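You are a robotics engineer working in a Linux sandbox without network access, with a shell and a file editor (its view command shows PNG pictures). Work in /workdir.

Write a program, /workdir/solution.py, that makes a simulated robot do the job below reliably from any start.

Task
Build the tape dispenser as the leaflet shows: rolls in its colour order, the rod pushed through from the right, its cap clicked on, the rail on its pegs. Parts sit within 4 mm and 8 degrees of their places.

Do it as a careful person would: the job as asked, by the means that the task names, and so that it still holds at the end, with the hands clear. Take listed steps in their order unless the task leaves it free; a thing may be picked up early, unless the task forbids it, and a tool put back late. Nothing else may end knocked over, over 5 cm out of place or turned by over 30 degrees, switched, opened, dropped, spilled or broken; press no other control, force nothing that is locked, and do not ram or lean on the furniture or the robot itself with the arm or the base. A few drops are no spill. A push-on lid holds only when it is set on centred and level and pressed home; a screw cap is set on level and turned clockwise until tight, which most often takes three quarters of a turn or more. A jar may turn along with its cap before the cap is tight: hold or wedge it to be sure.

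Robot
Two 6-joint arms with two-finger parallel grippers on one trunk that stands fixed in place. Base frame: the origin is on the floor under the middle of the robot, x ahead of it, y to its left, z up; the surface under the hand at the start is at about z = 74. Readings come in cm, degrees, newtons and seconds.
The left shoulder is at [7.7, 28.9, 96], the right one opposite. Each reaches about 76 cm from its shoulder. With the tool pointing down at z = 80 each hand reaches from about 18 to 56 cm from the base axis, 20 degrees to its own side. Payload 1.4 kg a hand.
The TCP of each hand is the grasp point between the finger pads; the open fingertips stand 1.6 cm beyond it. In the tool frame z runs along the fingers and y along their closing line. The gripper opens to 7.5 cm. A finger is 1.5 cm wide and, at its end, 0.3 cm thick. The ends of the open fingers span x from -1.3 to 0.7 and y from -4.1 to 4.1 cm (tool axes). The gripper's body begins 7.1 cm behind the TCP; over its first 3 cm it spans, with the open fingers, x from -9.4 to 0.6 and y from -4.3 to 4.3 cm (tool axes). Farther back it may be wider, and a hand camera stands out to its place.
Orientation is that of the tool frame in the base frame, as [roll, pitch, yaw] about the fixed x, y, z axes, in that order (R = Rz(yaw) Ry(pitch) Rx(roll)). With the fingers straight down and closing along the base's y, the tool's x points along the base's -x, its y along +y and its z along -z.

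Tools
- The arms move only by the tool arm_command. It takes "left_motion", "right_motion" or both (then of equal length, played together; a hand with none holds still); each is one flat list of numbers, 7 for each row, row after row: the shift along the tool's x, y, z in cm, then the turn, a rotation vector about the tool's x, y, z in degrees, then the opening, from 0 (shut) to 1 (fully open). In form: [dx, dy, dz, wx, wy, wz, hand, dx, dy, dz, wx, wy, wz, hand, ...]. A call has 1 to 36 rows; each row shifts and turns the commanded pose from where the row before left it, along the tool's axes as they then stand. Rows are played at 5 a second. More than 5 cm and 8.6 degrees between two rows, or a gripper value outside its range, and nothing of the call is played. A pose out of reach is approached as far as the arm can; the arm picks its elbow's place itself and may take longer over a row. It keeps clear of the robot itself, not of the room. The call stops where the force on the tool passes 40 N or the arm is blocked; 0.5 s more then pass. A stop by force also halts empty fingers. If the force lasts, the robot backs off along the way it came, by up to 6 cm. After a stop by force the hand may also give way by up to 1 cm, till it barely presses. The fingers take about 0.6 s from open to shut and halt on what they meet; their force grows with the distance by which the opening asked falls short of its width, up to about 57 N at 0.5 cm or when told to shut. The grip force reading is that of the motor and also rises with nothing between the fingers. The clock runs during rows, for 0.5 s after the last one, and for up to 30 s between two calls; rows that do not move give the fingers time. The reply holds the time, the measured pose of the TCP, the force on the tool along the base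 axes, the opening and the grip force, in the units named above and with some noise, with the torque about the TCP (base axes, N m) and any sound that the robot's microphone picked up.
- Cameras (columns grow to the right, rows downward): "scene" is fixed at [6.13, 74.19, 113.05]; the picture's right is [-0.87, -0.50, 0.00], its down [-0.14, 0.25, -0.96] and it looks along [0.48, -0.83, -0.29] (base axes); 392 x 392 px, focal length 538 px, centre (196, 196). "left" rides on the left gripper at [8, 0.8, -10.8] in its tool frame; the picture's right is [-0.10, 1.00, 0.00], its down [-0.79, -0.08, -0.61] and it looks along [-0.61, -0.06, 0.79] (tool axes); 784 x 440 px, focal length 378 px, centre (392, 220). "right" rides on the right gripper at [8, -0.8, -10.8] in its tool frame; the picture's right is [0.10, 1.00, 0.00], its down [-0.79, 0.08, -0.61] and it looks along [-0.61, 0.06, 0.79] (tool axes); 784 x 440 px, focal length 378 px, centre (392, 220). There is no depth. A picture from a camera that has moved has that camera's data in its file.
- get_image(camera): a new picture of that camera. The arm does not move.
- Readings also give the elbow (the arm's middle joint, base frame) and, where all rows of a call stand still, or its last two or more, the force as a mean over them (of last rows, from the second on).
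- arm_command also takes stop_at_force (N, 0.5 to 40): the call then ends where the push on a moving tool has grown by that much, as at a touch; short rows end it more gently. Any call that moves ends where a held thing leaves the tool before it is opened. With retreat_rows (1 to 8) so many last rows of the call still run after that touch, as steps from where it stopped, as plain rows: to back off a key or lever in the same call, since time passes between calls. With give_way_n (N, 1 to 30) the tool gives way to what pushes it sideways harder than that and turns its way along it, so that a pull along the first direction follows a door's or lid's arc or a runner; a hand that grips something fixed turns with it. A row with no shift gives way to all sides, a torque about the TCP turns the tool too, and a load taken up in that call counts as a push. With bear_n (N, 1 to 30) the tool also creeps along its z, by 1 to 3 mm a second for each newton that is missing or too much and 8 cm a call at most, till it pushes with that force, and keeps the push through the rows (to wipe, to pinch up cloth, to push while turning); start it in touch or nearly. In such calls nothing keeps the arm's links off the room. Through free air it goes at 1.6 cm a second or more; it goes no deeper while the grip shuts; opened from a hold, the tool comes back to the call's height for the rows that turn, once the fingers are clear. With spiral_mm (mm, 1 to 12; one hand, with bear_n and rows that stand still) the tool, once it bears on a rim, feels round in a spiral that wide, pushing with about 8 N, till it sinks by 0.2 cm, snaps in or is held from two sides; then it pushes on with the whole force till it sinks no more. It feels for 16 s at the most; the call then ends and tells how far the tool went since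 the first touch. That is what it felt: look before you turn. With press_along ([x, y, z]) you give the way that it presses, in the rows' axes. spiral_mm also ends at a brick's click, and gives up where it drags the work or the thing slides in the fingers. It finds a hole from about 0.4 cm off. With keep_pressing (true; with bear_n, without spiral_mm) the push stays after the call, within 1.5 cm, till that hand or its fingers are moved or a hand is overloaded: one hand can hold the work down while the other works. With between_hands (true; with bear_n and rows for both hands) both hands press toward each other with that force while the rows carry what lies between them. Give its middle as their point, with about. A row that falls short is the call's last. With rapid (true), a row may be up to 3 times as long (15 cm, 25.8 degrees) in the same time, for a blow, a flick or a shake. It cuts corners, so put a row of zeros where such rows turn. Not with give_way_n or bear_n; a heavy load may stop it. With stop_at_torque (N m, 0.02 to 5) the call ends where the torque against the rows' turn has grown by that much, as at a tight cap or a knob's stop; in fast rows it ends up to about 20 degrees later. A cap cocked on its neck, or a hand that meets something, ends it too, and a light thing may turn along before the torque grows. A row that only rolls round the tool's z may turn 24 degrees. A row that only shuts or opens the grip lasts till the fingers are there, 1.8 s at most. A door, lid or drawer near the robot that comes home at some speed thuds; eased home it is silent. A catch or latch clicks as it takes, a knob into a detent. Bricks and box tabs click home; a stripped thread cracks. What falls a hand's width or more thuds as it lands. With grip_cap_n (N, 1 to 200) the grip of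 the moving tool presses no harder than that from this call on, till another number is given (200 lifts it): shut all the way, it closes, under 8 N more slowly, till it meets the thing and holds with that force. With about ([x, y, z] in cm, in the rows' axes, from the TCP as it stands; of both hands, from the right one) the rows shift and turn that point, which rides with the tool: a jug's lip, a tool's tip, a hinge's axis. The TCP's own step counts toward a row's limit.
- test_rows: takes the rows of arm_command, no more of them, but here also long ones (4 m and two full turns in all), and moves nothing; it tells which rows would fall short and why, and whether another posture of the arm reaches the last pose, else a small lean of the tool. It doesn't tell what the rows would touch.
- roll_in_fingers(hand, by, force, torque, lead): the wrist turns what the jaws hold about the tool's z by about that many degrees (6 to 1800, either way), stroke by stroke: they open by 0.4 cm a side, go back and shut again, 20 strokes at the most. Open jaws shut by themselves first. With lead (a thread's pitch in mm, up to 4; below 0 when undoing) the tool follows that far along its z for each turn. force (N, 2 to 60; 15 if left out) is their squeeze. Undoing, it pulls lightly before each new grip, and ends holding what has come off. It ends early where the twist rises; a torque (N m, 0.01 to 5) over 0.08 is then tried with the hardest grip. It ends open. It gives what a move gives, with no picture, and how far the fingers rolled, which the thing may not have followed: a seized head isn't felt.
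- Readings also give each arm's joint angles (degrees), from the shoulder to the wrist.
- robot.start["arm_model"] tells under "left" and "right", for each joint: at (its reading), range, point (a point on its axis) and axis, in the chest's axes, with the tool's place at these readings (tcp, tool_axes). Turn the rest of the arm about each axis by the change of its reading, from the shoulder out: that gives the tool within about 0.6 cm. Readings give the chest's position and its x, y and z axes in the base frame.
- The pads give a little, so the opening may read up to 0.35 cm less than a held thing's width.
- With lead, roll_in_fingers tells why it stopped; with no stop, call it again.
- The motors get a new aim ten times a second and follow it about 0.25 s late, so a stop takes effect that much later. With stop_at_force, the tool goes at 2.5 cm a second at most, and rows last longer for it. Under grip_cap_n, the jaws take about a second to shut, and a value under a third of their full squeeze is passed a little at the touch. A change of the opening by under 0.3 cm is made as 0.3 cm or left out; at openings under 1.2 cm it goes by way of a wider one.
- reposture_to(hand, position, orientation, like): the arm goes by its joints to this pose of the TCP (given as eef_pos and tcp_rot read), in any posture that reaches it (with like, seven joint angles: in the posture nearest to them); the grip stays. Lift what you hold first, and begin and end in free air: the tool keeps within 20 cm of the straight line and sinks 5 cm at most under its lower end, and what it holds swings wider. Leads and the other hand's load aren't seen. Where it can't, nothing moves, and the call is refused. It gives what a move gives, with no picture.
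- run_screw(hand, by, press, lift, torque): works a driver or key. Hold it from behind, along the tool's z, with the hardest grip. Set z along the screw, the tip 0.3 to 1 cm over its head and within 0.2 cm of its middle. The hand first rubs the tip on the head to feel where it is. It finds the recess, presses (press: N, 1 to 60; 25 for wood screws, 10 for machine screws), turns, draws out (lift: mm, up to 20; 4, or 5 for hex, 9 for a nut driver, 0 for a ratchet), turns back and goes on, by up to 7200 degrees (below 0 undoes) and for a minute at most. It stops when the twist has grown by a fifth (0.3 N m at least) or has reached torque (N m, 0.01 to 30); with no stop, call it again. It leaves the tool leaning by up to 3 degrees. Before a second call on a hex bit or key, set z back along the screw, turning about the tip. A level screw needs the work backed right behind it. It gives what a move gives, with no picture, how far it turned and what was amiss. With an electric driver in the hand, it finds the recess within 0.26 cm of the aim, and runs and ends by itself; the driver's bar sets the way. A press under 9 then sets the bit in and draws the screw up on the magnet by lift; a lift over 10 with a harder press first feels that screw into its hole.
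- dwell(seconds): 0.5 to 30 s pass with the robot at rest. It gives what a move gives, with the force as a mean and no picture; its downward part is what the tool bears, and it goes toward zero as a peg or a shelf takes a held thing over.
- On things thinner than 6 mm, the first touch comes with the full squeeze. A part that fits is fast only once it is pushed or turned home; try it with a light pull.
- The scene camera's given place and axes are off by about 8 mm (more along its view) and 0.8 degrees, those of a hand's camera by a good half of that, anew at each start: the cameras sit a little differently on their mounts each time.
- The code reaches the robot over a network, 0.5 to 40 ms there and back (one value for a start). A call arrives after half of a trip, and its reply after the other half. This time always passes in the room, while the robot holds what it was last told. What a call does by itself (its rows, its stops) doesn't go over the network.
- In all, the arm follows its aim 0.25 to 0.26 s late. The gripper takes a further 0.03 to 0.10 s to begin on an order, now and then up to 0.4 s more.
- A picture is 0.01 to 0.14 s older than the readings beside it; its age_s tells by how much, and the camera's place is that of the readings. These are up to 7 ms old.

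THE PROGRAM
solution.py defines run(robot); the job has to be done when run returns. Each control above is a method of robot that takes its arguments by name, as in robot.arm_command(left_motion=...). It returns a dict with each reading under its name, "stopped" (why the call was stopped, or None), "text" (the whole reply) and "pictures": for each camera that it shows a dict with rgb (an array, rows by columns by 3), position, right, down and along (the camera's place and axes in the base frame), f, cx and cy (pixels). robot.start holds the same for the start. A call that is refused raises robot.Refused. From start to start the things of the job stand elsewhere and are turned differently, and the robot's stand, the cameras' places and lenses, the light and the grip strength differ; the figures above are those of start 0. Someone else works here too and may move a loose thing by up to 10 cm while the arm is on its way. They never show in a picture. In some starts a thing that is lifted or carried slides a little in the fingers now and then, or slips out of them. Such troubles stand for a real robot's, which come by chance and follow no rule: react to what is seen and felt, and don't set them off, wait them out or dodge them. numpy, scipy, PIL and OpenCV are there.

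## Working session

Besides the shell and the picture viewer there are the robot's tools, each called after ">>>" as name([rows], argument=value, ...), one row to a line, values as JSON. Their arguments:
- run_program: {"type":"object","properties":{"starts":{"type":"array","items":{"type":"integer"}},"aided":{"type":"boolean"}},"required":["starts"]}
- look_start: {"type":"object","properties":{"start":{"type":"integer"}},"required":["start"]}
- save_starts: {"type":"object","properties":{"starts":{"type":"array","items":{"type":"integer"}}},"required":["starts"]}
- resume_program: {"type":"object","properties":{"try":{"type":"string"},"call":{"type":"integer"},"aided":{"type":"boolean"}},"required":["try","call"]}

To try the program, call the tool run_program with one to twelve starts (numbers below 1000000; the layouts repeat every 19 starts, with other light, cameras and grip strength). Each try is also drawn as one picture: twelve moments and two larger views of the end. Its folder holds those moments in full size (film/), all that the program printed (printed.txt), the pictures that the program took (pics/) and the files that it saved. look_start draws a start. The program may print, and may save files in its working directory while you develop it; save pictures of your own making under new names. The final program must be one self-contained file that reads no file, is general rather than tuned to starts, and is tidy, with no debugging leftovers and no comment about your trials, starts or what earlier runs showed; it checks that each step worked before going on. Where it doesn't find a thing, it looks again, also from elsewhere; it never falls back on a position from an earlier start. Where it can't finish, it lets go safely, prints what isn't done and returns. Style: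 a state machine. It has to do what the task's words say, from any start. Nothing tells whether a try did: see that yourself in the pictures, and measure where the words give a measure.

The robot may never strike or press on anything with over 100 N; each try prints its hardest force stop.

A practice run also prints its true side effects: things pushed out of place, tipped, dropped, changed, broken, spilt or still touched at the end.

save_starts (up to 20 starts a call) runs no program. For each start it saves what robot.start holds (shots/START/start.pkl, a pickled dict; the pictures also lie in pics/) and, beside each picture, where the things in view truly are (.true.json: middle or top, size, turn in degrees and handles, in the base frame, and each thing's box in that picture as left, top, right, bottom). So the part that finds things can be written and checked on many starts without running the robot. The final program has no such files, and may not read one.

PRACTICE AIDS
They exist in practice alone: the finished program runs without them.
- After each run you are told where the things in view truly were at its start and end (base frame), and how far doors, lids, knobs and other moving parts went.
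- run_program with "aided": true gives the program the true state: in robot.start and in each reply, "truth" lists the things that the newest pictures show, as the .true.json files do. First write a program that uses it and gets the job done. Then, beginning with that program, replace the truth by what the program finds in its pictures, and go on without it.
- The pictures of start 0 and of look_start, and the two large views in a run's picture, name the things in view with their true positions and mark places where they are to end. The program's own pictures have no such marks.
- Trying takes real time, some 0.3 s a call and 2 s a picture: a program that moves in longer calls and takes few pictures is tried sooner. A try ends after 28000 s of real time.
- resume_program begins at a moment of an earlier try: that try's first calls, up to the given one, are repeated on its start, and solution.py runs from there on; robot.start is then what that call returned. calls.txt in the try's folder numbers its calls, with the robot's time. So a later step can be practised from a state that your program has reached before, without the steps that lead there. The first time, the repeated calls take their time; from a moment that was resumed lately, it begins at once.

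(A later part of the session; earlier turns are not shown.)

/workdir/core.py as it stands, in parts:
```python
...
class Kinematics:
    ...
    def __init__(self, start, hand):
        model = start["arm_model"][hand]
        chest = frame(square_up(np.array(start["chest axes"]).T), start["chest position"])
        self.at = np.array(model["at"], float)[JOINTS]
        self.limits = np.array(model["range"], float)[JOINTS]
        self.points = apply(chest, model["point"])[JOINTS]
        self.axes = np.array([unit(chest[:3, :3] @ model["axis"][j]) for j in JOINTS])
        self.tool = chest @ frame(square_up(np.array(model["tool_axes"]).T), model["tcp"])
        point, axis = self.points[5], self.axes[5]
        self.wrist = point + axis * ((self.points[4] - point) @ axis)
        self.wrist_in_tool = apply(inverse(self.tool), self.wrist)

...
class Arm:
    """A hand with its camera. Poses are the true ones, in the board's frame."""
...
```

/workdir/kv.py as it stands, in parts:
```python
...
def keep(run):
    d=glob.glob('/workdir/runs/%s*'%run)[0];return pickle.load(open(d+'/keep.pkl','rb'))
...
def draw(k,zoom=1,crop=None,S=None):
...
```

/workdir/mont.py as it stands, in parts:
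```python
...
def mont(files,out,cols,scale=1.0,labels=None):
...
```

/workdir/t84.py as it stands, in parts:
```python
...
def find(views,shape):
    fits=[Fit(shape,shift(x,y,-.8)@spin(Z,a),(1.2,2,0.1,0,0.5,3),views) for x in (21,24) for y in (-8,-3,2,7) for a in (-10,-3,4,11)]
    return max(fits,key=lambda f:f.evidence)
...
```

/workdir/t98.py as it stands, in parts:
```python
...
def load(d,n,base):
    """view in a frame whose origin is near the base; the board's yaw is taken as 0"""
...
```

>>> run_program(starts=[195,461,417,508,277,403,412,476,538,552,432,467])

```text
start 195: the program ran to its end; ended at 90 s after 71 calls; force stops 0; side effects: none; picture: runs/110_start195/film.png
truly, at the start (base frame, cm): dispenser base middle [49.4, 2.8, 76.8], turned -178.0 degrees; divider middle [49.0, 33.1, 78.5], turned -89.0 degrees; divider middle [49.1, 29.1, 78.5], turned -89.0 degrees; divider middle [49.2, 25.1, 78.5], turned -89.0 degrees; divider middle [49.2, 21.1, 78.5], turned -89.0 degrees; divider middle [49.3, 17.1, 78.5], turned -89.0 degrees; divider middle [49.4, 13.1, 78.5], turned -89.0 degrees; washi tape middle [36.8, -32.9, 77.2], turned -175.0 degrees; washi tape middle [37.0, -44.1, 77.2], turned -175.0 degrees; washi tape middle [36.6, -21.7, 77.2], turned -175.0 degrees; washi tape middle [36.9, -38.5, 77.2], turned -175.0 degrees; washi tape middle [36.7, -27.3, 77.2], turned -175.0 degrees; dispenser rod middle [54.8, -32.0, 76.2], turned -94.0 degrees; front rail middle [32.9, -9.7, 76.3], turned -89.0 degrees; end cap middle [36.3, 16.8, 76.2], turned -89.0 degrees; blue project board middle [41.7, -5.6, 75.1], turned -89.0 degrees
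truly, at the end (base frame, cm): dispenser base middle [49.4, 2.8, 76.8], turned -178.0 degrees; divider middle [49.0, 33.1, 78.5], turned -89.0 degrees; divider middle [49.1, 29.1, 78.5], turned -89.0 degrees; divider middle [49.2, 25.1, 78.5], turned -89.0 degrees; divider middle [49.2, 21.1, 78.5], turned -89.0 degrees; divider middle [49.3, 17.1, 78.5], turned -89.0 degrees; divider middle [49.4, 13.1, 78.5], turned -89.0 degrees; washi tape middle [36.8, -32.9, 77.2], turned -175.0 degrees; washi tape middle [37.0, -44.1, 77.2], turned -175.0 degrees; washi tape middle [36.6, -21.7, 77.2], turned -175.0 degrees; washi tape middle [36.9, -38.5, 77.2], turned -175.0 degrees; washi tape middle [36.7, -27.3, 77.2], turned -175.0 degrees; dispenser rod middle [54.8, -32.0, 76.2], turned -94.0 degrees; front rail middle [32.9, -9.7, 76.3], turned -89.0 degrees; end cap middle [36.3, 16.8, 76.2], turned -89.0 degrees; blue project board middle [41.7, -5.6, 75.1], turned -89.0 degrees
get_bearings: the left camera does not show its fingers and the board
get_bearings: the left camera does not show its fingers and the board
get_bearings: the left camera does not show its fingers and the board
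get_bearings: the left camera does not show its fingers and the board
get_bearings: the left camera does not show its fingers and the board
get_bearings: the left camera does not show its fingers and the board
get_bearings: the left camera does not show its fingers and the board
Not done: the pink roll is not built in; the yellow roll is not built in; the green roll is not built in; the blue roll is not built in; the purple roll is not built in; the rod is not built in; the cap is not built in; the divider is not built in; the rail is not built in; the rod is not home; the cap is not clicked on.

start 461: the program ran to its end; ended at 1088 s after 632 calls; force stops 0; side effects: none; picture: runs/110_start461/film.png
truly, at the start (base frame, cm): dispenser base middle [49.4, 2.8, 76.8], turned -178.0 degrees; divider middle [49.0, 33.1, 78.5], turned -89.0 degrees; divider middle [49.1, 29.1, 78.5], turned -89.0 degrees; divider middle [49.2, 25.1, 78.5], turned -89.0 degrees; divider middle [49.2, 21.1, 78.5], turned -89.0 degrees; divider middle [49.3, 17.1, 78.5], turned -89.0 degrees; divider middle [49.4, 13.1, 78.5], turned -89.0 degrees; washi tape middle [36.8, -32.9, 77.2], turned -175.0 degrees; washi tape middle [37.0, -44.0, 77.2], turned -175.0 degrees; washi tape middle [36.6, -21.7, 77.2], turned -175.0 degrees; washi tape middle [36.9, -38.4, 77.2], turned -175.0 degrees; washi tape middle [36.7, -27.3, 77.2], turned -175.0 degrees; dispenser rod middle [54.8, -32.0, 76.2], turned -94.0 degrees; front rail middle [32.9, -9.7, 76.3], turned -89.0 degrees; end cap middle [36.3, 16.8, 76.2], turned -89.0 degrees; blue project board middle [41.7, -5.5, 75.1], turned -89.0 degrees
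truly, at the end (base frame, cm): dispenser base middle [30.7, 2.2, 76.8], turned -93.0 degrees; divider middle [32.4, 10.7, 80.0], turned 87.0 degrees; divider middle [32.2, 7.2, 80.0], turned -93.0 degrees; divider middle [32.0, 3.9, 80.0], turned -93.0 degrees; divider middle [31.8, 0.5, 80.0], turned -93.0 degrees; divider middle [31.6, -2.9, 80.0], turned -93.0 degrees; divider middle [31.4, -6.2, 80.0], turned -93.0 degrees; washi tape middle [32.3, 8.7, 79.8], turned -3.0 degrees; washi tape middle [32.1, 5.6, 79.8], turned -3.0 degrees; washi tape middle [31.9, 2.4, 79.8], turned 177.0 degrees; washi tape middle [31.7, -1.0, 79.8], turned -3.0 degrees; washi tape middle [31.5, -4.4, 79.8], turned -3.0 degrees; dispenser rod middle [31.9, 2.0, 79.8], turned -3.0 degrees; front rail middle [27.2, 2.6, 79.8], turned -93.0 degrees; end cap middle [32.5, 12.2, 79.8], turned -3.0 degrees; blue project board middle [41.8, -5.4, 75.1], turned -89.0 degrees
set_rail: the left arm was stopped on its way: fell short
The dispenser is built.

start 417: the program ran to its end; ended at 935 s after 555 calls; force stops 0; side effects: none; picture: runs/110_start417/film.png
truly, at the start (base frame, cm): dispenser base middle [43.8, -12.8, 76.8], turned -91.0 degrees; divider middle [41.0, 29.1, 78.5], turned -91.0 degrees; divider middle [41.0, 25.1, 78.5], turned -91.0 degrees; divider middle [41.0, 21.1, 78.5], turned -91.0 degrees; divider middle [40.9, 17.1, 78.5], turned -91.0 degrees; divider middle [40.9, 13.1, 78.5], turned -91.0 degrees; divider middle [40.8, 9.1, 78.5], turned -91.0 degrees; washi tape middle [26.9, -36.5, 77.2], turned 175.0 degrees; washi tape middle [26.8, -47.7, 77.2], turned 175.0 degrees; washi tape middle [27.0, -25.3, 77.2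], turned 175.0 degrees; washi tape middle [26.9, -42.1, 77.2], turned 175.0 degrees; washi tape middle [27.0, -30.9, 77.2], turned 175.0 degrees; dispenser rod middle [44.9, -36.2, 76.2], turned -98.0 degrees; front rail middle [21.9, -6.3, 76.3], turned 102.0 degrees; end cap middle [27.9, 13.2, 76.2], turned -91.0 degrees; blue project board middle [32.7, -9.3, 75.1], turned -91.0 degrees
truly, at the end (base frame, cm): dispenser base middle [29.2, -0.7, 76.8], turned -96.0 degrees; divider middle [31.4, 7.6, 80.0], turned -96.0 degrees; divider middle [31.0, 4.2, 80.0], turned -96.0 degrees; divider middle [30.6, 0.8, 80.0], turned -96.0 degrees; divider middle [30.3, -2.6, 80.0], turned -96.0 degrees; divider middle [29.9, -5.9, 80.0], turned -96.0 degrees; divider middle [29.5, -9.3, 80.0], turned -96.0 degrees; washi tape middle [31.1, 5.7, 79.8], turned -6.0 degrees; washi tape middle [30.8, 2.6, 79.8], turned 174.0 degrees; washi tape middle [30.5, -0.7, 79.8], turned -6.0 degrees; washi tape middle [30.1, -4.1, 79.8], turned 174.0 degrees; washi tape middle [29.7, -7.4, 79.8], turned -6.0 degrees; dispenser rod middle [30.5, -1.3, 79.8], turned -6.0 degrees; front rail middle [25.7, -0.3, 79.0], turned 84.0 degrees; end cap middle [31.6, 8.9, 79.8], turned 22.0 degrees; blue project board middle [32.7, -9.3, 75.1], turned -91.0 degrees
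The dispenser is built.

start 508: the program ran to its end; ended at 808 s after 420 calls; force stops 0; side effects: none; picture: runs/110_start508/film.png
truly, at the start (base frame, cm): dispenser base middle [43.4, -3.4, 76.8], turned 103.0 degrees; divider middle [40.6, 30.1, 78.5], turned -90.0 degrees; divider middle [40.6, 26.1, 78.5], turned -90.0 degrees; divider middle [40.6, 22.1, 78.5], turned -90.0 degrees; divider middle [40.6, 18.1, 78.5], turned -90.0 degrees; divider middle [40.6, 14.1, 78.5], turned -90.0 degrees; divider middle [40.6, 10.1, 78.5], turned -90.0 degrees; washi tape middle [27.1, -35.6, 77.2], turned -178.0 degrees; washi tape middle [27.1, -46.8, 77.2], turned -178.0 degrees; washi tape middle [27.1, -24.4, 77.2], turned -178.0 degrees; washi tape middle [27.1, -41.2, 77.2], turned -178.0 degrees; washi tape middle [27.1, -30.0, 77.2], turned -178.0 degrees; dispenser rod middle [45.1, -35.1, 76.2], turned -98.0 degrees; front rail middle [24.5, -2.9, 76.3], turned 66.0 degrees; end cap middle [27.6, 14.1, 76.2], turned -90.0 degrees; blue project board middle [32.6, -8.4, 75.1], turned -90.0 degrees
truly, at the end (base frame, cm): dispenser base middle [29.3, 0.0, 76.8], turned -95.0 degrees; divider middle [31.1, 8.5, 80.0], turned -95.0 degrees; divider middle [30.9, 4.7, 80.0], turned -95.0 degrees; divider middle [30.5, 1.3, 80.0], turned -95.0 degrees; divider middle [30.3, -2.0, 80.0], turned -95.0 degrees; divider middle [30.0, -5.5, 80.0], turned -95.0 degrees; divider middle [29.8, -8.8, 80.0], turned -95.0 degrees; washi tape middle [31.0, 6.4, 79.8], turned -5.0 degrees; washi tape middle [30.7, 3.0, 79.8], turned -5.0 degrees; washi tape middle [30.4, -0.4, 79.8], turned 175.0 degrees; washi tape middle [30.1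, -3.8, 79.8], turned -5.0 degrees; washi tape middle [29.9, -7.2, 79.8], turned -5.0 degrees; dispenser rod middle [35.1, -16.7, 75.7], turned 31.0 degrees; front rail middle [20.9, 13.6, 76.3], turned 90.0 degrees; end cap middle [27.6, 14.1, 76.2], turned -90.0 degrees; blue project board middle [32.6, -8.4, 75.1], turned -90.0 degrees
aim_rod: the rod cannot be held steady over its place
aim_rod: a pose is out of reach
aim_rod: a pose is out of reach
aim_rod: a pose is out of reach
aim_rod: a pose is out of reach
aim_rod: a pose is out of reach
aim_rod: a pose is out of reach
Not done: the rod is not built in; the cap is not built in; the rail is not built in; the rod is not home; the cap is not clicked on.

start 277: the program ran to its end; ended at 917 s after 549 calls; force stops 0; side effects: none; picture: runs/110_start277/film.png
truly, at the start (base frame, cm): dispenser base middle [38.6, 6.0, 76.8], turned -90.0 degrees; divider middle [41.3, 43.0, 78.5], turned -90.0 degrees; divider middle [41.3, 39.0, 78.5], turned -90.0 degrees; divider middle [41.3, 35.0, 78.5], turned -90.0 degrees; divider middle [41.3, 31.0, 78.5], turned -90.0 degrees; divider middle [41.3, 27.0, 78.5], turned -90.0 degrees; divider middle [41.3, 23.0, 78.5], turned -90.0 degrees; washi tape middle [27.7, -22.7, 77.2], turned -180.0 degrees; washi tape middle [27.7, -33.9, 77.2], turned -180.0 degrees; washi tape middle [27.8, -11.5, 77.2], turned -180.0 degrees; washi tape middle [27.7, -28.3, 77.2], turned -180.0 degrees; washi tape middle [27.8, -17.1, 77.2], turned -180.0 degrees; dispenser rod middle [45.7, -22.2, 76.2], turned -91.0 degrees; front rail middle [23.0, 17.5, 76.3], turned -81.0 degrees; end cap middle [28.3, 27.0, 76.2], turned -90.0 degrees; blue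 project board middle [33.3, 4.5, 75.1], turned -90.0 degrees
truly, at the end (base frame, cm): dispenser base middle [32.7, 3.0, 76.8], turned -94.0 degrees; divider middle [34.5, 11.2, 80.0], turned 86.0 degrees; divider middle [34.3, 8.0, 80.0], turned 86.0 degrees; divider middle [34.0, 4.7, 80.0], turned 86.0 degrees; divider middle [33.8, 1.2, 80.0], turned -94.0 degrees; divider middle [33.5, -2.2, 80.0], turned -94.0 degrees; divider middle [33.2, -5.6, 80.0], turned -94.0 degrees; washi tape middle [34.3, 9.7, 79.8], turned -4.0 degrees; washi tape middle [34.1, 6.4, 79.8], turned -4.0 degrees; washi tape middle [33.9, 3.1, 79.8], turned 176.0 degrees; washi tape middle [33.6, -0.3, 79.8], turned -4.0 degrees; washi tape middle [33.3, -3.7, 79.8], turned -4.0 degrees; dispenser rod middle [34.0, 2.4, 79.8], turned -5.0 degrees; front rail middle [29.0, 3.3, 79.0], turned -94.0 degrees; end cap middle [34.8, 12.6, 79.8], turned -4.0 degrees; folded teal t-shirt middle [49.5, -53.2, 77.1], turned -89.0 degrees
The dispenser is built.

start 403: the program ran to its end; ended at 1040 s after 614 calls; force stops 0; side effects: none; picture: runs/110_start403/film.png
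truly, at the start (base frame, cm): dispenser base middle [53.1, 7.2, 76.8], turned 103.0 degrees; divider middle [49.4, 46.9, 78.5], turned -90.0 degrees; divider middle [49.4, 42.9, 78.5], turned -90.0 degrees; divider middle [49.5, 38.9, 78.5], turned -90.0 degrees; divider middle [49.5, 34.9, 78.5], turned -90.0 degrees; divider middle [49.5, 30.9, 78.5], turned -90.0 degrees; divider middle [49.6, 26.9, 78.5], turned -90.0 degrees; washi tape middle [36.4, -18.9, 77.2], turned 178.0 degrees; washi tape middle [36.5, -30.1, 77.2], turned 178.0 degrees; washi tape middle [36.4, -7.7, 77.2], turned 178.0 degrees; washi tape middle [36.5, -24.5, 77.2], turned 178.0 degrees; washi tape middle [36.4, -13.3, 77.2], turned 178.0 degrees; dispenser rod middle [54.4, -18.2, 76.2], turned -98.0 degrees; front rail middle [35.0, 18.8, 76.3], turned -69.0 degrees; end cap middle [36.5, 30.8, 76.2], turned -90.0 degrees; blue project board middle [41.7, 8.4, 75.1], turned -90.0 degrees
truly, at the end (base frame, cm): dispenser base middle [27.7, 3.5, 76.8], turned -94.0 degrees; divider middle [29.6, 11.9, 80.0], turned 86.0 degrees; divider middle [29.3, 8.4, 80.0], turned 86.0 degrees; divider middle [29.1, 5.1, 80.0], turned 86.0 degrees; divider middle [28.9, 1.7, 80.0], turned 86.0 degrees; divider middle [28.6, -1.7, 80.0], turned -94.0 degrees; divider middle [28.4, -5.1, 80.0], turned -94.0 degrees; washi tape middle [29.4, 10.1, 79.8], turned -4.0 degrees; washi tape middle [29.2, 6.9, 79.8], turned -4.0 degrees; washi tape middle [29.0, 3.6, 79.8], turned -4.0 degrees; washi tape middle [28.7, 0.2, 79.8], turned 176.0 degrees; washi tape middle [28.5, -3.2, 79.8], turned 176.0 degrees; dispenser rod middle [29.0, 3.0, 79.8], turned 176.0 degrees; front rail middle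 [24.2, 3.7, 79.0], turned -94.0 degrees; end cap middle [29.7, 13.3, 79.8], turned 176.0 degrees; blue project board middle [41.7, 8.4, 75.1], turned -90.0 degrees
The dispenser is built.

start 412: the program ran to its end; ended at 953 s after 544 calls; force stops 0; side effects: none; picture: runs/110_start412/film.png
truly, at the start (base frame, cm): dispenser base middle [34.2, 10.3, 76.8], turned 125.0 degrees; divider middle [38.5, 48.8, 78.5], turned -90.0 degrees; divider middle [38.6, 44.8, 78.5], turned -90.0 degrees; divider middle [38.6, 40.8, 78.5], turned -90.0 degrees; divider middle [38.6, 36.8, 78.5], turned -90.0 degrees; divider middle [38.6, 32.8, 78.5], turned -90.0 degrees; divider middle [38.6, 28.8, 78.5], turned -90.0 degrees; washi tape middle [25.1, -16.9, 77.2], turned 179.0 degrees; washi tape middle [25.1, -28.1, 77.2], turned 179.0 degrees; washi tape middle [25.1, -5.7, 77.2], turned 179.0 degrees; washi tape middle [25.1, -22.5, 77.2], turned 179.0 degrees; washi tape middle [25.1, -11.3, 77.2], turned 179.0 degrees; dispenser rod middle [43.1, -16.4, 76.2], turned -92.0 degrees; front rail middle [22.1, 11.8, 76.3], turned -90.0 degrees; end cap middle [25.6, 32.8, 76.2], turned -90.0 degrees; blue project board middle [30.6, 10.3, 75.1], turned -90.0 degrees
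truly, at the end (base frame, cm): dispenser base middle [35.6, 2.3, 76.8], turned -94.0 degrees; divider middle [37.3, 10.6, 80.0], turned 86.0 degrees; divider middle [37.1, 7.3, 80.0], turned 86.0 degrees; divider middle [36.9, 3.9, 80.0], turned 86.0 degrees; divider middle [36.7, 0.5, 80.0], turned 86.0 degrees; divider middle [36.4, -2.9, 80.0], turned -94.0 degrees; divider middle [36.2, -6.3, 80.0], turned -94.0 degrees; washi tape middle [37.3, 9.1, 79.8], turned -4.0 degrees; washi tape middle [37.0, 5.8, 79.8], turned -4.0 degrees; washi tape middle [36.8, 2.4, 79.8], turned -4.0 degrees; washi tape middle [36.5, -1.0, 79.8], turned -4.0 degrees; washi tape middle [36.3, -4.4, 79.8], turned -4.0 degrees; dispenser rod middle [36.9, 1.8, 79.8], turned -4.0 degrees; front rail middle [32.0, 2.5, 79.0], turned -94.0 degrees; end cap middle [37.6, 12.0, 79.8], turned 176.0 degrees; folded teal t-shirt middle [49.6, -48.2, 77.1], turned -89.0 degrees
The dispenser is built.

start 476: the program ran to its end; ended at 1038 s after 608 calls; force stops 0; side effects: none; picture: runs/110_start476/film.png
truly, at the start (base frame, cm): dispenser base middle [38.3, -3.0, 76.8], turned 150.0 degrees; divider middle [40.3, 35.0, 78.5], turned -91.0 degrees; divider middle [40.3, 31.0, 78.5], turned -91.0 degrees; divider middle [40.2, 27.0, 78.5], turned -91.0 degrees; divider middle [40.2, 23.0, 78.5], turned -91.0 degrees; divider middle [40.1, 19.0, 78.5], turned -91.0 degrees; divider middle [40.1, 15.0, 78.5], turned -91.0 degrees; washi tape middle [25.9, -30.5, 77.2], turned 178.0 degrees; washi tape middle [25.8, -41.7, 77.2], turned 178.0 degrees; washi tape middle [26.1, -19.3, 77.2], turned 178.0 degrees; washi tape middle [25.9, -36.1, 77.2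], turned 178.0 degrees; washi tape middle [26.0, -24.9, 77.2], turned 178.0 degrees; dispenser rod middle [43.9, -30.3, 76.2], turned -95.0 degrees; front rail middle [23.3, -1.8, 76.3], turned -91.0 degrees; end cap middle [27.1, 19.2, 76.2], turned -91.0 degrees; blue project board middle [31.8, -3.4, 75.1], turned -91.0 degrees
truly, at the end (base frame, cm): dispenser base middle [33.0, 2.7, 76.8], turned -94.0 degrees; divider middle [34.9, 11.1, 80.0], turned 86.0 degrees; divider middle [34.6, 7.7, 80.0], turned -94.0 degrees; divider middle [34.4, 4.3, 80.0], turned -94.0 degrees; divider middle [34.1, 0.9, 80.0], turned -94.0 degrees; divider middle [33.9, -2.5, 80.0], turned -94.0 degrees; divider middle [33.6, -5.8, 80.0], turned -94.0 degrees; washi tape middle [34.7, 9.3, 79.8], turned -4.0 degrees; washi tape middle [34.4, 6.2, 79.8], turned -4.0 degrees; washi tape middle [34.2, 2.8, 79.8], turned -4.0 degrees; washi tape middle [34.0, -0.6, 79.8], turned -4.0 degrees; washi tape middle [33.7, -4.0, 79.8], turned -4.0 degrees; dispenser rod middle [34.3, 2.4, 79.8], turned -5.0 degrees; front rail middle [29.4, 2.9, 79.0], turned -94.0 degrees; end cap middle [35.1, 12.6, 79.8], turned -4.0 degrees; blue project board middle [31.8, -3.2, 75.1], turned -91.0 degrees
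place_base: the base is not where it was
The dispenser is built.

start 538: the program ran to its end; ended at 967 s after 574 calls; force stops 0; side effects: none; picture: runs/110_start538/film.png
truly, at the start (base frame, cm): dispenser base middle [37.6, 14.1, 76.8], turned -144.0 degrees; divider middle [41.4, 46.6, 78.5], turned -90.0 degrees; divider middle [41.3, 42.6, 78.5], turned -90.0 degrees; divider middle [41.3, 38.6, 78.5], turned -90.0 degrees; divider middle [41.3, 34.6, 78.5], turned -90.0 degrees; divider middle [41.2, 30.6, 78.5], turned -90.0 degrees; divider middle [41.2, 26.6, 78.5], turned -90.0 degrees; washi tape middle [27.3, -19.0, 77.2], turned -178.0 degrees; washi tape middle [27.2, -30.2, 77.2], turned -178.0 degrees; washi tape middle [27.4, -7.8, 77.2], turned -178.0 degrees; washi tape middle [27.3, -24.6, 77.2], turned -178.0 degrees; washi tape middle [27.4, -13.4, 77.2], turned -178.0 degrees; dispenser rod middle [45.3, -18.6, 76.2], turned -93.0 degrees; front rail middle [22.9, 21.2, 76.3], turned -99.0 degrees; end cap middle [28.2, 30.7, 76.2], turned -90.0 degrees; blue project board middle [33.0, 8.2, 75.1], turned -90.0 degrees
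truly, at the end (base frame, cm): dispenser base middle [38.2, 2.0, 76.8], turned -95.0 degrees; divider middle [40.1, 10.4, 80.0], turned 85.0 degrees; divider middle [39.9, 7.0, 80.0], turned 85.0 degrees; divider middle [39.6, 3.6, 80.0], turned 85.0 degrees; divider middle [39.3, 0.2, 80.0], turned 85.0 degrees; divider middle [39.0, -3.2, 80.0], turned -95.0 degrees; divider middle [38.6, -6.6, 80.0], turned -95.0 degrees; washi tape middle [40.0, 8.5, 79.8], turned -5.0 degrees; washi tape middle [39.7, 5.5, 79.8], turned -5.0 degrees; washi tape middle [39.4, 2.1, 79.8], turned -5.0 degrees; washi tape middle [39.1, -1.3, 79.8], turned -5.0 degrees; washi tape middle [38.8, -4.7, 79.8], turned -5.0 degrees; dispenser rod middle [39.5, 1.5, 79.8], turned -5.0 degrees; front rail middle [34.6, 2.3, 79.0], turned -95.0 degrees; end cap middle [40.4, 11.7, 79.8], turned -5.0 degrees; folded teal t-shirt middle [49.5, -53.2, 77.1], turned -89.0 degrees
The dispenser is built.

start 552: the program ran to its end; ended at 1122 s after 650 calls; force stops 0; side effects: none; picture: runs/110_start552/film.png
truly, at the start (base frame, cm): dispenser base middle [38.3, -3.0, 76.8], turned 150.0 degrees; divider middle [40.3, 35.0, 78.5], turned -91.0 degrees; divider middle [40.3, 31.0, 78.5], turned -91.0 degrees; divider middle [40.2, 27.0, 78.5], turned -91.0 degrees; divider middle [40.2, 23.0, 78.5], turned -91.0 degrees; divider middle [40.1, 19.0, 78.5], turned -91.0 degrees; divider middle [40.1, 15.0, 78.5], turned -91.0 degrees; washi tape middle [26.0, -30.5, 77.2], turned 178.0 degrees; washi tape middle [25.8, -41.7, 77.2], turned 178.0 degrees; washi tape middle [26.1, -19.3, 77.2], turned 178.0 degrees; washi tape middle [25.9, -36.1, 77.2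], turned 178.0 degrees; washi tape middle [26.0, -24.9, 77.2], turned 178.0 degrees; dispenser rod middle [44.0, -30.2, 76.2], turned -95.0 degrees; front rail middle [23.3, -1.8, 76.3], turned -91.0 degrees; end cap middle [27.1, 19.2, 76.2], turned -91.0 degrees; blue project board middle [31.8, -3.4, 75.1], turned -91.0 degrees
truly, at the end (base frame, cm): dispenser base middle [33.2, 2.9, 76.8], turned -95.0 degrees; divider middle [35.2, 11.2, 80.0], turned 85.0 degrees; divider middle [34.9, 7.9, 80.0], turned -96.0 degrees; divider middle [34.6, 4.6, 80.0], turned -95.0 degrees; divider middle [34.3, 1.2, 80.0], turned -95.0 degrees; divider middle [33.9, -2.3, 80.0], turned -96.0 degrees; divider middle [33.6, -5.6, 80.0], turned -95.0 degrees; washi tape middle [35.0, 9.7, 79.8], turned -5.0 degrees; washi tape middle [34.7, 6.4, 79.8], turned -5.0 degrees; washi tape middle [34.4, 3.0, 79.8], turned -5.0 degrees; washi tape middle [34.1, -0.4, 79.8], turned -5.0 degrees; washi tape middle [33.8, -3.8, 79.8], turned -5.0 degrees; dispenser rod middle [34.4, 2.4, 79.8], turned 175.0 degrees; front rail middle [29.6, 3.2, 79.0], turned -96.0 degrees; end cap middle [35.3, 12.6, 79.8], turned 175.0 degrees; blue project board middle [31.8, -3.2, 75.1], turned -91.0 degrees
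place_base: the base is not in the fingers
set_divider: the left arm was stopped on its way: stopped in row 15 (left hand): the held thing left the tool; the commanded pose is now the measured one
The dispenser is built.

start 432: the program ran to its end; ended at 909 s after 542 calls; force stops 0; side effects: none; picture: runs/110_start432/film.png
truly, at the start (base frame, cm): dispenser base middle [43.4, -3.4, 76.8], turned 103.0 degrees; divider middle [40.6, 30.1, 78.5], turned -90.0 degrees; divider middle [40.6, 26.1, 78.5], turned -90.0 degrees; divider middle [40.6, 22.1, 78.5], turned -90.0 degrees; divider middle [40.6, 18.1, 78.5], turned -90.0 degrees; divider middle [40.6, 14.1, 78.5], turned -90.0 degrees; divider middle [40.6, 10.1, 78.5], turned -90.0 degrees; washi tape middle [27.1, -35.6, 77.2], turned -178.0 degrees; washi tape middle [27.1, -46.8, 77.2], turned -178.0 degrees; washi tape middle [27.1, -24.4, 77.2], turned -178.0 degrees; washi tape middle [27.1, -41.2, 77.2], turned -178.0 degrees; washi tape middle [27.1, -30.0, 77.2], turned -178.0 degrees; dispenser rod middle [45.1, -35.1, 76.2], turned -98.0 degrees; front rail middle [24.5, -2.9, 76.3], turned 66.0 degrees; end cap middle [27.6, 14.1, 76.2], turned -90.0 degrees; blue project board middle [32.6, -8.4, 75.1], turned -90.0 degrees
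truly, at the end (base frame, cm): dispenser base middle [29.5, 0.3, 76.8], turned -95.0 degrees; divider middle [31.5, 8.7, 80.0], turned -95.0 degrees; divider middle [31.2, 5.3, 80.0], turned -95.0 degrees; divider middle [30.9, 2.0, 80.0], turned -95.0 degrees; divider middle [30.6, -1.4, 80.0], turned -95.0 degrees; divider middle [30.3, -4.9, 80.0], turned -95.0 degrees; divider middle [30.1, -8.2, 80.0], turned -94.0 degrees; washi tape middle [31.3, 7.0, 79.8], turned -5.0 degrees; washi tape middle [31.0, 3.8, 79.8], turned -5.0 degrees; washi tape middle [30.7, 0.2, 79.8], turned 175.0 degrees; washi tape middle [30.4, -2.9, 79.8], turned -5.0 degrees; washi tape middle [30.2, -6.4, 79.8], turned -5.0 degrees; dispenser rod middle [30.8, -0.2, 79.8], turned -4.0 degrees; front rail middle [25.9, 0.6, 79.0], turned 85.0 degrees; end cap middle [31.6, 10.0, 79.8], turned 176.0 degrees; blue project board middle [32.6, -8.3, 75.1], turned -90.0 degrees
The dispenser is built.

start 467: the program ran to its end; ended at 998 s after 590 calls; force stops 0; side effects: none; picture: runs/110_start467/film.png
truly, at the start (base frame, cm): dispenser base middle [38.6, 6.0, 76.8], turned -90.0 degrees; divider middle [41.3, 43.0, 78.5], turned -90.0 degrees; divider middle [41.3, 39.0, 78.5], turned -90.0 degrees; divider middle [41.3, 35.0, 78.5], turned -90.0 degrees; divider middle [41.3, 31.0, 78.5], turned -90.0 degrees; divider middle [41.3, 27.0, 78.5], turned -90.0 degrees; divider middle [41.3, 23.0, 78.5], turned -90.0 degrees; washi tape middle [27.8, -22.7, 77.2], turned -180.0 degrees; washi tape middle [27.7, -33.9, 77.2], turned -180.0 degrees; washi tape middle [27.8, -11.5, 77.2], turned -180.0 degrees; washi tape middle [27.8, -28.3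, 77.2], turned -180.0 degrees; washi tape middle [27.8, -17.1, 77.2], turned -180.0 degrees; dispenser rod middle [45.8, -22.2, 76.2], turned -91.0 degrees; front rail middle [23.0, 17.5, 76.3], turned -81.0 degrees; end cap middle [28.3, 27.0, 76.2], turned -90.0 degrees; blue project board middle [33.3, 4.5, 75.1], turned -90.0 degrees
truly, at the end (base frame, cm): dispenser base middle [32.9, 3.5, 76.8], turned -94.0 degrees; divider middle [34.7, 11.9, 80.0], turned 86.0 degrees; divider middle [34.4, 8.5, 80.0], turned 86.0 degrees; divider middle [34.2, 5.1, 80.0], turned 86.0 degrees; divider middle [34.0, 1.7, 80.0], turned -94.0 degrees; divider middle [33.7, -1.6, 80.0], turned -94.0 degrees; divider middle [33.4, -5.0, 80.0], turned -94.0 degrees; washi tape middle [34.5, 10.1, 79.8], turned 176.0 degrees; washi tape middle [34.3, 6.9, 79.8], turned 176.0 degrees; washi tape middle [34.0, 3.6, 79.8], turned 176.0 degrees; washi tape middle [33.8, 0.2, 79.8], turned -4.0 degrees; washi tape middle [33.6, -3.2, 79.8], turned 176.0 degrees; dispenser rod middle [34.1, 3.2, 79.8], turned 176.0 degrees; front rail middle [29.3, 3.8, 79.0], turned -94.0 degrees; end cap middle [34.9, 13.4, 79.8], turned 176.0 degrees; folded teal t-shirt middle [49.6, -53.2, 77.1], turned -89.0 degrees
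The dispenser is built.
```

```bash
cd /workdir && cat lg.sh; grep -n "== set_rail" runs/110_start461/log.txt; awk '/== set_rail/{f=1} f' runs/110_start461/log.txt | cut -c1-220 | head -120
```

```text
#!/bin/bash
# compact log: trims joined on one line
grep -v '^found' /workdir/runs/$1*/log.txt | awk '/^  trim/{printf "t(%s) ",$2;next}{print}' | sed -E 's/  */ /g;s/\[ /[/g;s/(^|[^0-9])0\.([0-9])/\1.\2/g' | cut -c1-${2:-210}
711:== set_rail call 571 t 954.10
741:== set_rail call 604 t 1037.00
== set_rail call 571 t 954.10
chose rail right 0.17 0.17
look 118 right True [-0.09 -0.24 -0.06] 957.90
relocate rail [-0.    0.02  0.    0.    0.   -0.02] 1.00 105
slid 52.50 14.00 26.00 38.00 42.00 27.00 15.00
at grasp [-0.19  0.19  0.18  0.24 -0.04  0.08]
gripped 1.32 35.60 [-0.2   0.2   0.15  0.17 -0.04  0.07]
lifted 1.32 [-0.19  0.07  0.1   0.02 -0.06  0.2 ] [-1.0, 0.7, -2.7]
STOP None time: 973.5
left_eef_pos: [25.47, 19.15, 91.18]
left_tcp_rot: [-177.5, 32.0, 123.9]
left_wrist_force: [3.0, -0.6, 1.8]
left_ft_torque: [0.04, 0.03, -0.06]
left_gripper_width: 0.0
left_grip_force: 42.3
TROUBLE set_rail the left arm was stopped on its way: fell short
== recover call 579 t 973.50
== survey call 580 t 975.70
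look 119 left True [-0.17 -0.06 -0.08] 989.90
look 120 left True [-0.22 -0.11  0.01] 994.50
look 121 left True [-0.02 -0.14  0.04] 999.00
look 122 left True [ 0.04 -0.07  0.1 ] 1003.60
look 123 left True [ 0.03 -0.08  0.07] 1008.90
look 124 right True [-0.15 -0.02 -0.02] 1015.00
look 125 right True [-0.19 -0.03  0.06] 1019.60
look 126 right True [ 0.1  -0.08  0.04] 1024.40
look 127 right True [-0.05 -0.08 -0.09] 1029.10
look 128 right True [ 0.1  -0.08  0.1 ] 1034.50
relocate base [0.01 0.   0.   0.   0.   0.01] 0.94 1488
slid 654.00 -183.50 -49.50 92.50 206.00 -45.50 -219.00
== set_rail call 604 t 1037.00
look 129 right True [-0.2  -0.13 -0.28] 1044.70
look 130 left False [ 0.03 -0.08  0.07] 1047.90
hold [-0.08 -0.19 -0.66 -0.05  1.11  0.14] 0.71 170
track [0.02 0.02 0.21] 0.47 268 1.0/0.48 -0.2/0.80 -0.4/0.99 0.0/0.00 -2.3/0.66 -0.7/0.56
poise [-1.14 -0.75  0.13 -1.11 -0.75 -0.22]
  trim 1.89 0
  trim 1.69 0
  trim 0.74 0
look 131 right True [ 0.02 -0.23 -0.22] 1055.40
look 132 left False [ 0.03 -0.08  0.07] 1047.90
hold [ 0.06  0.11 -0.    0.08 -1.03 -0.12] 0.76 176
track [ 0.01 -0.01  0.1 ] 0.25 287 0.1/0.23 -0.2/0.92 -0.3/0.99 0.0/0.00 -2.1/0.76 1.5/0.46
poise [0.25 0.08 0.   0.32 0.08 0.06]
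  trim 1.53 0
  trim 0.41 0
look 133 right True [ 0.02 -0.24 -0.23] 1060.50
look 134 left False [ 0.03 -0.08  0.07] 1047.90
hold [-0.01 -0.01  0.03 -0.53 -1.26 -0.21] 0.76 178
track [0.03 0.03 0.06] 0.38 263 -0.2/0.47 -0.3/0.92 -0.3/0.95 0.0/0.00 -1.7/0.75 1.2/0.45
poise [-0.01 -0.03  0.07  0.02 -0.03 -0.09]
guided [ 0.16  0.05  0.51 -0.17 -0.53  0.05]
  vice 0.0 0.0  -0.61 0.00 [ 0.12  0.   -0.08  0.05] [0.8, 2.6, 3.2] 
  vice 2.0 0.0  -0.63 0.00 [ 0.13 -0.04 -0.09  0.07] [-0.6, 1.0, 4.4] 
  vice 3.9 0.0  -0.30 0.00 [ 0.11 -0.08  0.14  0.02] [0.1, 2.8, 3.4] 
  vice 4.7 0.0  -0.05 0.00 [ 0.13 -0.1   0.53  0.07] [1.4, 3.3, 5.2] 
pressed 3 steps 4.7 N short 0.55 False
  vice 0.0 0.0  -0.02 0.00 [0.08 0.   0.29 0.01] [-2.9, -2.9, -0.9] 
look 135 right True [-0.09 -0.15 -0.2 ] 1071.70
look 136 left False [ 0.03 -0.08  0.07] 1047.90
track [-0.02 -0.    0.1 ] 0.28 309 -4.7/0.50 -0.2/0.75 -0.3/0.78 -0.2/0.00 -0.9/0.69 -2.5/0.75
seated rail [0.07 0.07 0.07 0.57 0.2  0.33] 0.74 176
== inspect call 628 t 1071.70
look 137 left True [-0.11 -0.05 -0.04] 1082.70
track [-0.01  0.   -0.02] 0.87 149 0.1/1.00 -0.0/0.78 -0.3/0.95 -2.0/0.95 -0.6/0.93 0.9/1.00
final pink roll [ 0.01 -0.26 -0.    0.3  -0.02  0.13] 1.00 52
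final yellow roll [-0.    0.    0.03  0.02 -0.   -0.12] 1.00 37
final green roll [ 0.01  0.24  0.01 -0.09  0.01  0.08] 1.00 56
final blue roll [-0.01  0.21 -0.01  0.09 -0.01 -0.12] 0.98 53
final purple roll [-0.03  0.   -0.04  0.21 -0.02 -0.27] 1.00 19
final rod [ 0.05  0.15 -0.   -0.   -0.    0.18] 1.00 24
final cap [-0.04  0.11 -0.02 -0.05  0.    0.02] 1.00 55
final divider [ 0.08 -0.02  0.01  0.11  0.04  0.25] 1.00 98
final divider [ 0.03  0.    0.01 -0.03  0.05 -0.11] 0.79 75
final divider [ 0.06  0.02 -0.   -0.31  0.11 -0.23] 0.95 98
final divider [ 0.12  0.12 -0.03 -2.03  0.17 -0.22] 0.95 99
final divider [ 0.03  0.05  0.02 -0.6   0.08  0.32] 0.93 98
final divider [ 0.08 -0.07  0.01  0.93  0.    0.33] 1.00 98
final rail [-0.2  -0.32 -0.05 -4.07 -0.02  0.89] 0.66 103
== end call 632 t 1088.10
```

```bash
cd /workdir && grep -E "^mount" runs/110_start508/log.txt; awk '/== take_rod/{f=1} f' runs/110_start508/log.txt | cut -c1-200 | head -130
```

```text
mount left 0.78 [ 0.2  -0.01  0.44  0.17 -0.13 -0.1 ]
mount right 0.96 [ 0.04 -0.08 -0.13  0.32  0.01 -0.09]
mount left 0.84 [ 0.2  -0.04  0.48  0.28  0.14 -0.11]
== take_rod call 260 t 517.00
chose rod right 0.72 0.50
look 65 right True [0.07 0.01 0.21] 526.20
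relocate rod [ 0.02 -0.03  0.   -0.01  0.    0.01] 1.00 58
slid 29.00 -38.00 -45.50 -41.50 -21.00 -21.00 -19.00
at grasp [-0.02 -0.    0.09 -0.32  0.21  0.02]
gripped 2.28 54.10 [-0.   -0.01  0.09 -0.31  0.21  0.23]
lifted 2.28 [-0.07  0.05 -0.17  0.04  0.74  0.17] [-0.6, 0.0, -2.1]
look 66 right True [-0.1   0.04 -0.07] 539.00
hold [ 0.03  0.06 -0.25 -1.12  0.09 -0.27] 0.95 125
look 67 left True [ 0.05  0.   -0.02] 546.60
relocate rod [-0.12 -0.26 -0.43 -2.64  0.24  0.3 ] 0.95 212
at grasp [0.12 0.04 0.03 0.18 0.16 0.11]
gripped 0.84 53.50 [ 0.09  0.11 -0.11  0.27  0.15  0.23]
look 68 right True [ 0.01 -0.   -0.03] 559.10
relocate rod [-0.08 -0.16  0.13  0.8  -0.06  0.29] 0.73 184
at grasp [-0.    0.    0.03  0.07  0.14  0.28]
gripped 2.24 53.90 [-0.06 -0.06 -0.04  0.21  0.26  0.1 ]
== aim_rod call 285 t 568.40
look 69 right True [-0.08  0.11 -0.05] 569.70
look 70 left True [-0.   -0.   -0.09] 575.10
hold [ 0.15  0.03 -0.    0.17 -0.01 -0.45] 0.72 313
track [ 0.01 -0.01  0.12] 0.92 37 3.2/1.00 5.1/0.99 4.7/1.00 4.9/0.93 3.1/0.69 -2.8/1.00
poise [-0.21 -0.8   0.28 -0.31 -0.8   0.28]
  trim 0.45 0
look 71 right True [-0.04  0.02 -0.05] 577.60
look 72 left True [-0.    0.   -0.08] 575.10
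hold [ 0.78 -0.35 -0.91 -4.44  0.32 -3.93] 0.75 221
track [-0.   -0.01  0.01] 0.83 46 3.1/1.00 5.1/0.99 4.7/1.00 4.9/0.93 3.0/0.60 -2.8/1.00
poise [ 1.68 -0.6  -1.83  0.26 -0.47 -0.06]
  trim 6.37 0
STOP None time: 582.5
left_eef_pos: [26.53, -8.68, 88.62]
left_tcp_rot: [179.7, 17.9, 163.2]
left_wrist_force: [1.4, -2.3, -0.4]
left_ft_torque: [-0.06, 0.01, -0.06]
left_gripper_width: 0.0
left_grip_force: 38.
  trim 4.91 0
STOP None time: 583.4
left_eef_pos: [26.52, -8.69, 88.62]
left_tcp_rot: [179.8, 17.9, 163.2]
left_wrist_force: [2.2, -3.8, -0.5]
left_ft_torque: [-0.05, 0.02, -0.06]
left_gripper_width: 0.0
left_grip_force: 38.
  trim 5.05 0
STOP None time: 584.3
left_eef_pos: [26.53, -8.68, 88.62]
left_tcp_rot: [179.7, 17.9, 163.2]
left_wrist_force: [1.7, -4.0, -0.4]
left_ft_torque: [-0.05, 0.05, -0.06]
left_gripper_width: 0.0
left_grip_force: 37.
  trim 6.94 0
STOP None time: 585.2
left_eef_pos: [26.52, -8.68, 88.62]
left_tcp_rot: [179.7, 17.9, 163.2]
left_wrist_force: [2.0, -2.7, -0.4]
left_ft_torque: [-0.09, 0.04, -0.03]
left_gripper_width: 0.0
left_grip_force: 38.
  trim 7.30 0
STOP None time: 586.1
left_eef_pos: [26.52, -8.68, 88.62]
left_tcp_rot: [179.7, 17.9, 163.2]
left_wrist_force: [1.2, -3.4, -1.2]
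left_ft_torque: [-0.04, 0.02, -0.05]
left_gripper_width: 0.0
left_grip_force: 38.
  trim 6.69 0
look 73 right True [-0.05  0.09 -0.02] 586.10
look 74 left True [-0.02  0.   -0.04] 575.10
hold [ 0.4   0.12 -0.41 -2.86  0.16 -2.48] 0.84 187
track [-0. -0. -0.] 1.00 45 3.1/1.00 5.1/0.99 4.5/1.00 4.9/0.92 3.0/0.64 -2.8/0.92
poise [ 1.38 -0.67 -1.73  0.44 -0.58 -0.11]
STOP None time: 587.5
left_eef_pos: [26.51, -8.68, 88.63]
left_tcp_rot: [179.7, 17.9, 163.2]
left_wrist_force: [1.1, -3.9, 0.0]
left_ft_torque: [-0.02, 0.06, -0.07]
left_gripper_width: 0.0
left_grip_force: 38.9
  trim 8.14 0
STOP None time: 588.4
left_eef_pos: [26.51, -8.68, 88.63]
left_tcp_rot: [179.7, 17.9, 163.2]
left_wrist_force: [2.4, -3.3, -0.3]
left_ft_torque: [-0.04, 0.02, -0.06]
left_gripper_width: 0.0
left_grip_force: 38.
  trim 8.53 0
STOP None time: 589.3
left_eef_pos: [26.51, -8.68, 88.63]
left_tcp_rot: [179.7, 17.9, 163.2]
left_wrist_force: [1.2, -3.5, -0.5]
left_ft_torque: [-0.05, 0.01, -0.03]
left_gripper_width: 0.0
left_grip_force: 38.
  trim 9.37 0
STOP None time: 590.2
left_eef_pos: [26.51, -8.67, 88.63]
left_tcp_rot: [179.7, 17.9, 163.2]
left_wrist_force: [2.6, -3.1, -1.2]
left_ft_torque: [-0.03, 0.0, -0.06]
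left_gripper_width: 0.0
left_grip_force: 38.4
  trim 11.27 0
STOP None time: 591.1
left_eef_pos: [26.51, -8.67, 88.64]
left_tcp_rot: [179.7, 17.9, 163.2]
left_wrist_force: [1.1, -3.6, -1.1]
left_ft_torque: [0.0, 0.05, -0.04]
left_gripper_width: 0.0
left_grip_force: 38.5

  trim 11.00 0
STOP None time: 592.1
left_eef_pos: [26.51, -8.67, 88.64]
left_tcp_rot: [179.7, 17.9, 163.2]
left_wrist_force: [2.0, -2.8, 0.4]
left_ft_torque: [-0.02, 0.01, -0.07]
left_gripper_width: 0.0
left_grip_force: 38.1
  trim 10.77 0
look 75 right True [-0.01  0.08 -0.01] 592.10
look 76 left True [-0.03  0.01 -0.02] 575.10
hold [-0.16  0.02  0.22  1.17 -0.07  0.82] 0.85 195
track [0.   0.01 0.05] 1.00 41 3.2/1.00 5.2/0.99 4.6/1.00 4.9/0.92 3.1/0.66 -2.7/1.00
poise [ 1.39 -1.06 -1.7   0.92 -1.01 -0.4 ]
```

```bash
cd /workdir && cat > t109.py <<'EOF'
from kv import *
for run in ('110_start461','110_start508'):
    T=pickle.load(open('runs/%s/trace.pkl'%run,'rb'))
    S=[t for t in T if 'short' in t['text'] or 'stopped' in t['text']]
    print(run,len(S))
    for t in S[:1]+S[-1:]: print(t['hand'],t['time'],t['q'],t['aims'][-1],'\n',t['text'][t['text'].find('chest axes'):][:900],'\n')
EOF
python3 t109.py; grep -l "^STOP None" runs/*/log.txt | wc -l; grep -c "^STOP None" runs/0[6-9]*/log.txt runs/1*/log.txt | grep -v ":0"; python3 kv.py 110_start461 2 1 133 135 136 137
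```

```text
110_start461 1
left 973.5 [ 19.84 -25.7  142.05  38.32  69.6  -32.37] [ 23.97 -25.84 147.71  31.34  70.25 -29.8 ] 
 chest axes: [[1.0, 0.0, 0.0], [0.0, 1.0, 0.0], [0.0, 0.0, 1.0]] 

left 973.5 [ 19.84 -25.7  142.05  38.32  69.6  -32.37] [ 23.97 -25.84 147.71  31.34  70.25 -29.8 ] 
 chest axes: [[1.0, 0.0, 0.0], [0.0, 1.0, 0.0], [0.0, 0.0, 1.0]] 

110_start508 41
right 582.5 [ -23.96   23.12  125.7    58.42   54.82 -116.93] [ -24.2    23.67  126.2    59.9    52.88 -120.01] 
 chest axes: [[1.0, 0.0, 0.0], [0.0, 1.0, 0.0], [0.0, 0.0, 1.0]] 

right 621.6 [ -24.58   29.5   119.2    62.83   56.71 -117.71] [ -25.13   28.07  121.65   63.41   54.25 -122.14] 
 chest axes: [[1.0, 0.0, 0.0], [0.0, 1.0, 0.0], [0.0, 0.0, 1.0]] 

7
runs/060_start62/log.txt:2
runs/078_start100/log.txt:1
runs/110_start461/log.txt:1
runs/110_start508/log.txt:41
```

View /workdir/v/a.png

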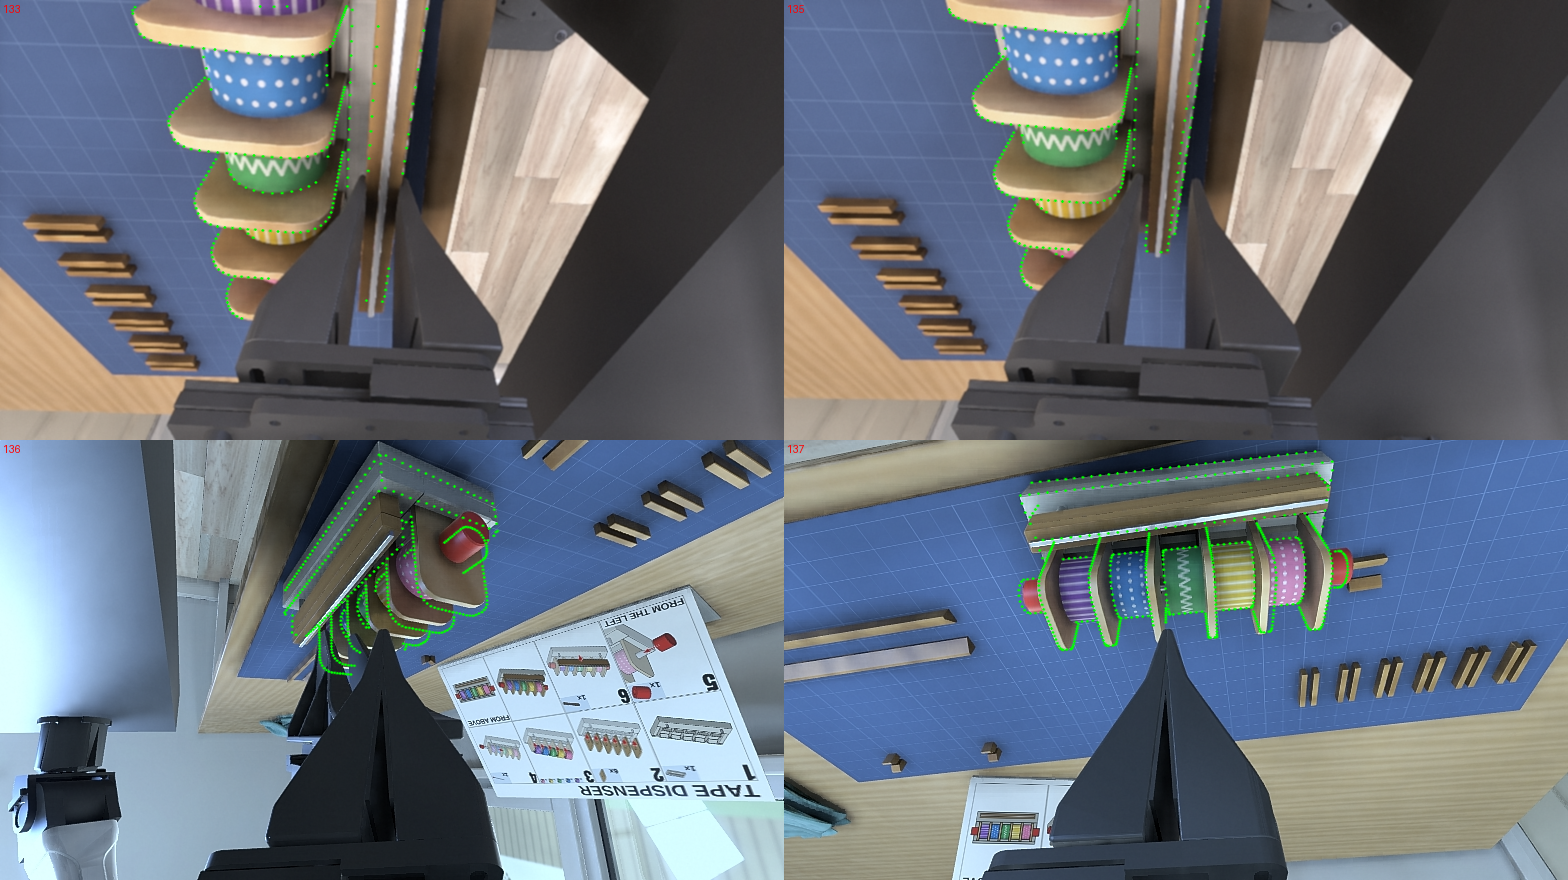

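```bash
cd /workdir && python3 - <<'EOF'
import pickle,re
for run in ('110_start461','110_start508'):
    T=pickle.load(open('runs/%s/trace.pkl'%run,'rb'))
    S=[t for t in T if 'short' in t['text'] or 'stopped' in t['text']]
    for t in S[:1]+S[-1:]: print([l for l in t['text'].splitlines() if 'short' in l or 'stopped' in l])
from kv import *
a=Arm(R,'right');print(a.kin.limits)
K=keep('110_start508')
mont([draw(K[i]) for i in (71,72,73,74,75,76)],'v/a.png',2,1.0,(71,72,73,74,75,76))
EOF
```

```text
['left hand out of reach, approached as far as the arm can: row 11 (row 11: the arm would meet the other arm; short by 0.6 cm and 1.0 degrees)']
['left hand out of reach, approached as far as the arm can: row 11 (row 11: the arm would meet the other arm; short by 0.6 cm and 1.0 degrees)']
['right hand out of reach, approached as far as the arm can: row 4 (row 4: joint 6 at its end (1 is at the shoulder); short by 0.4 cm and 1.0 degrees)']
['right hand out of reach, approached as far as the arm can: row 2 (row 2: joint 6 at its end (1 is at the shoulder); short by 0.7 cm and 1.0 degrees)']
[[-148.  173.]
 [ -88.  118.]
 [   2.  175.]
 [ -88.   88.]
 [   2.  178.]
 [-118.  118.]]
```

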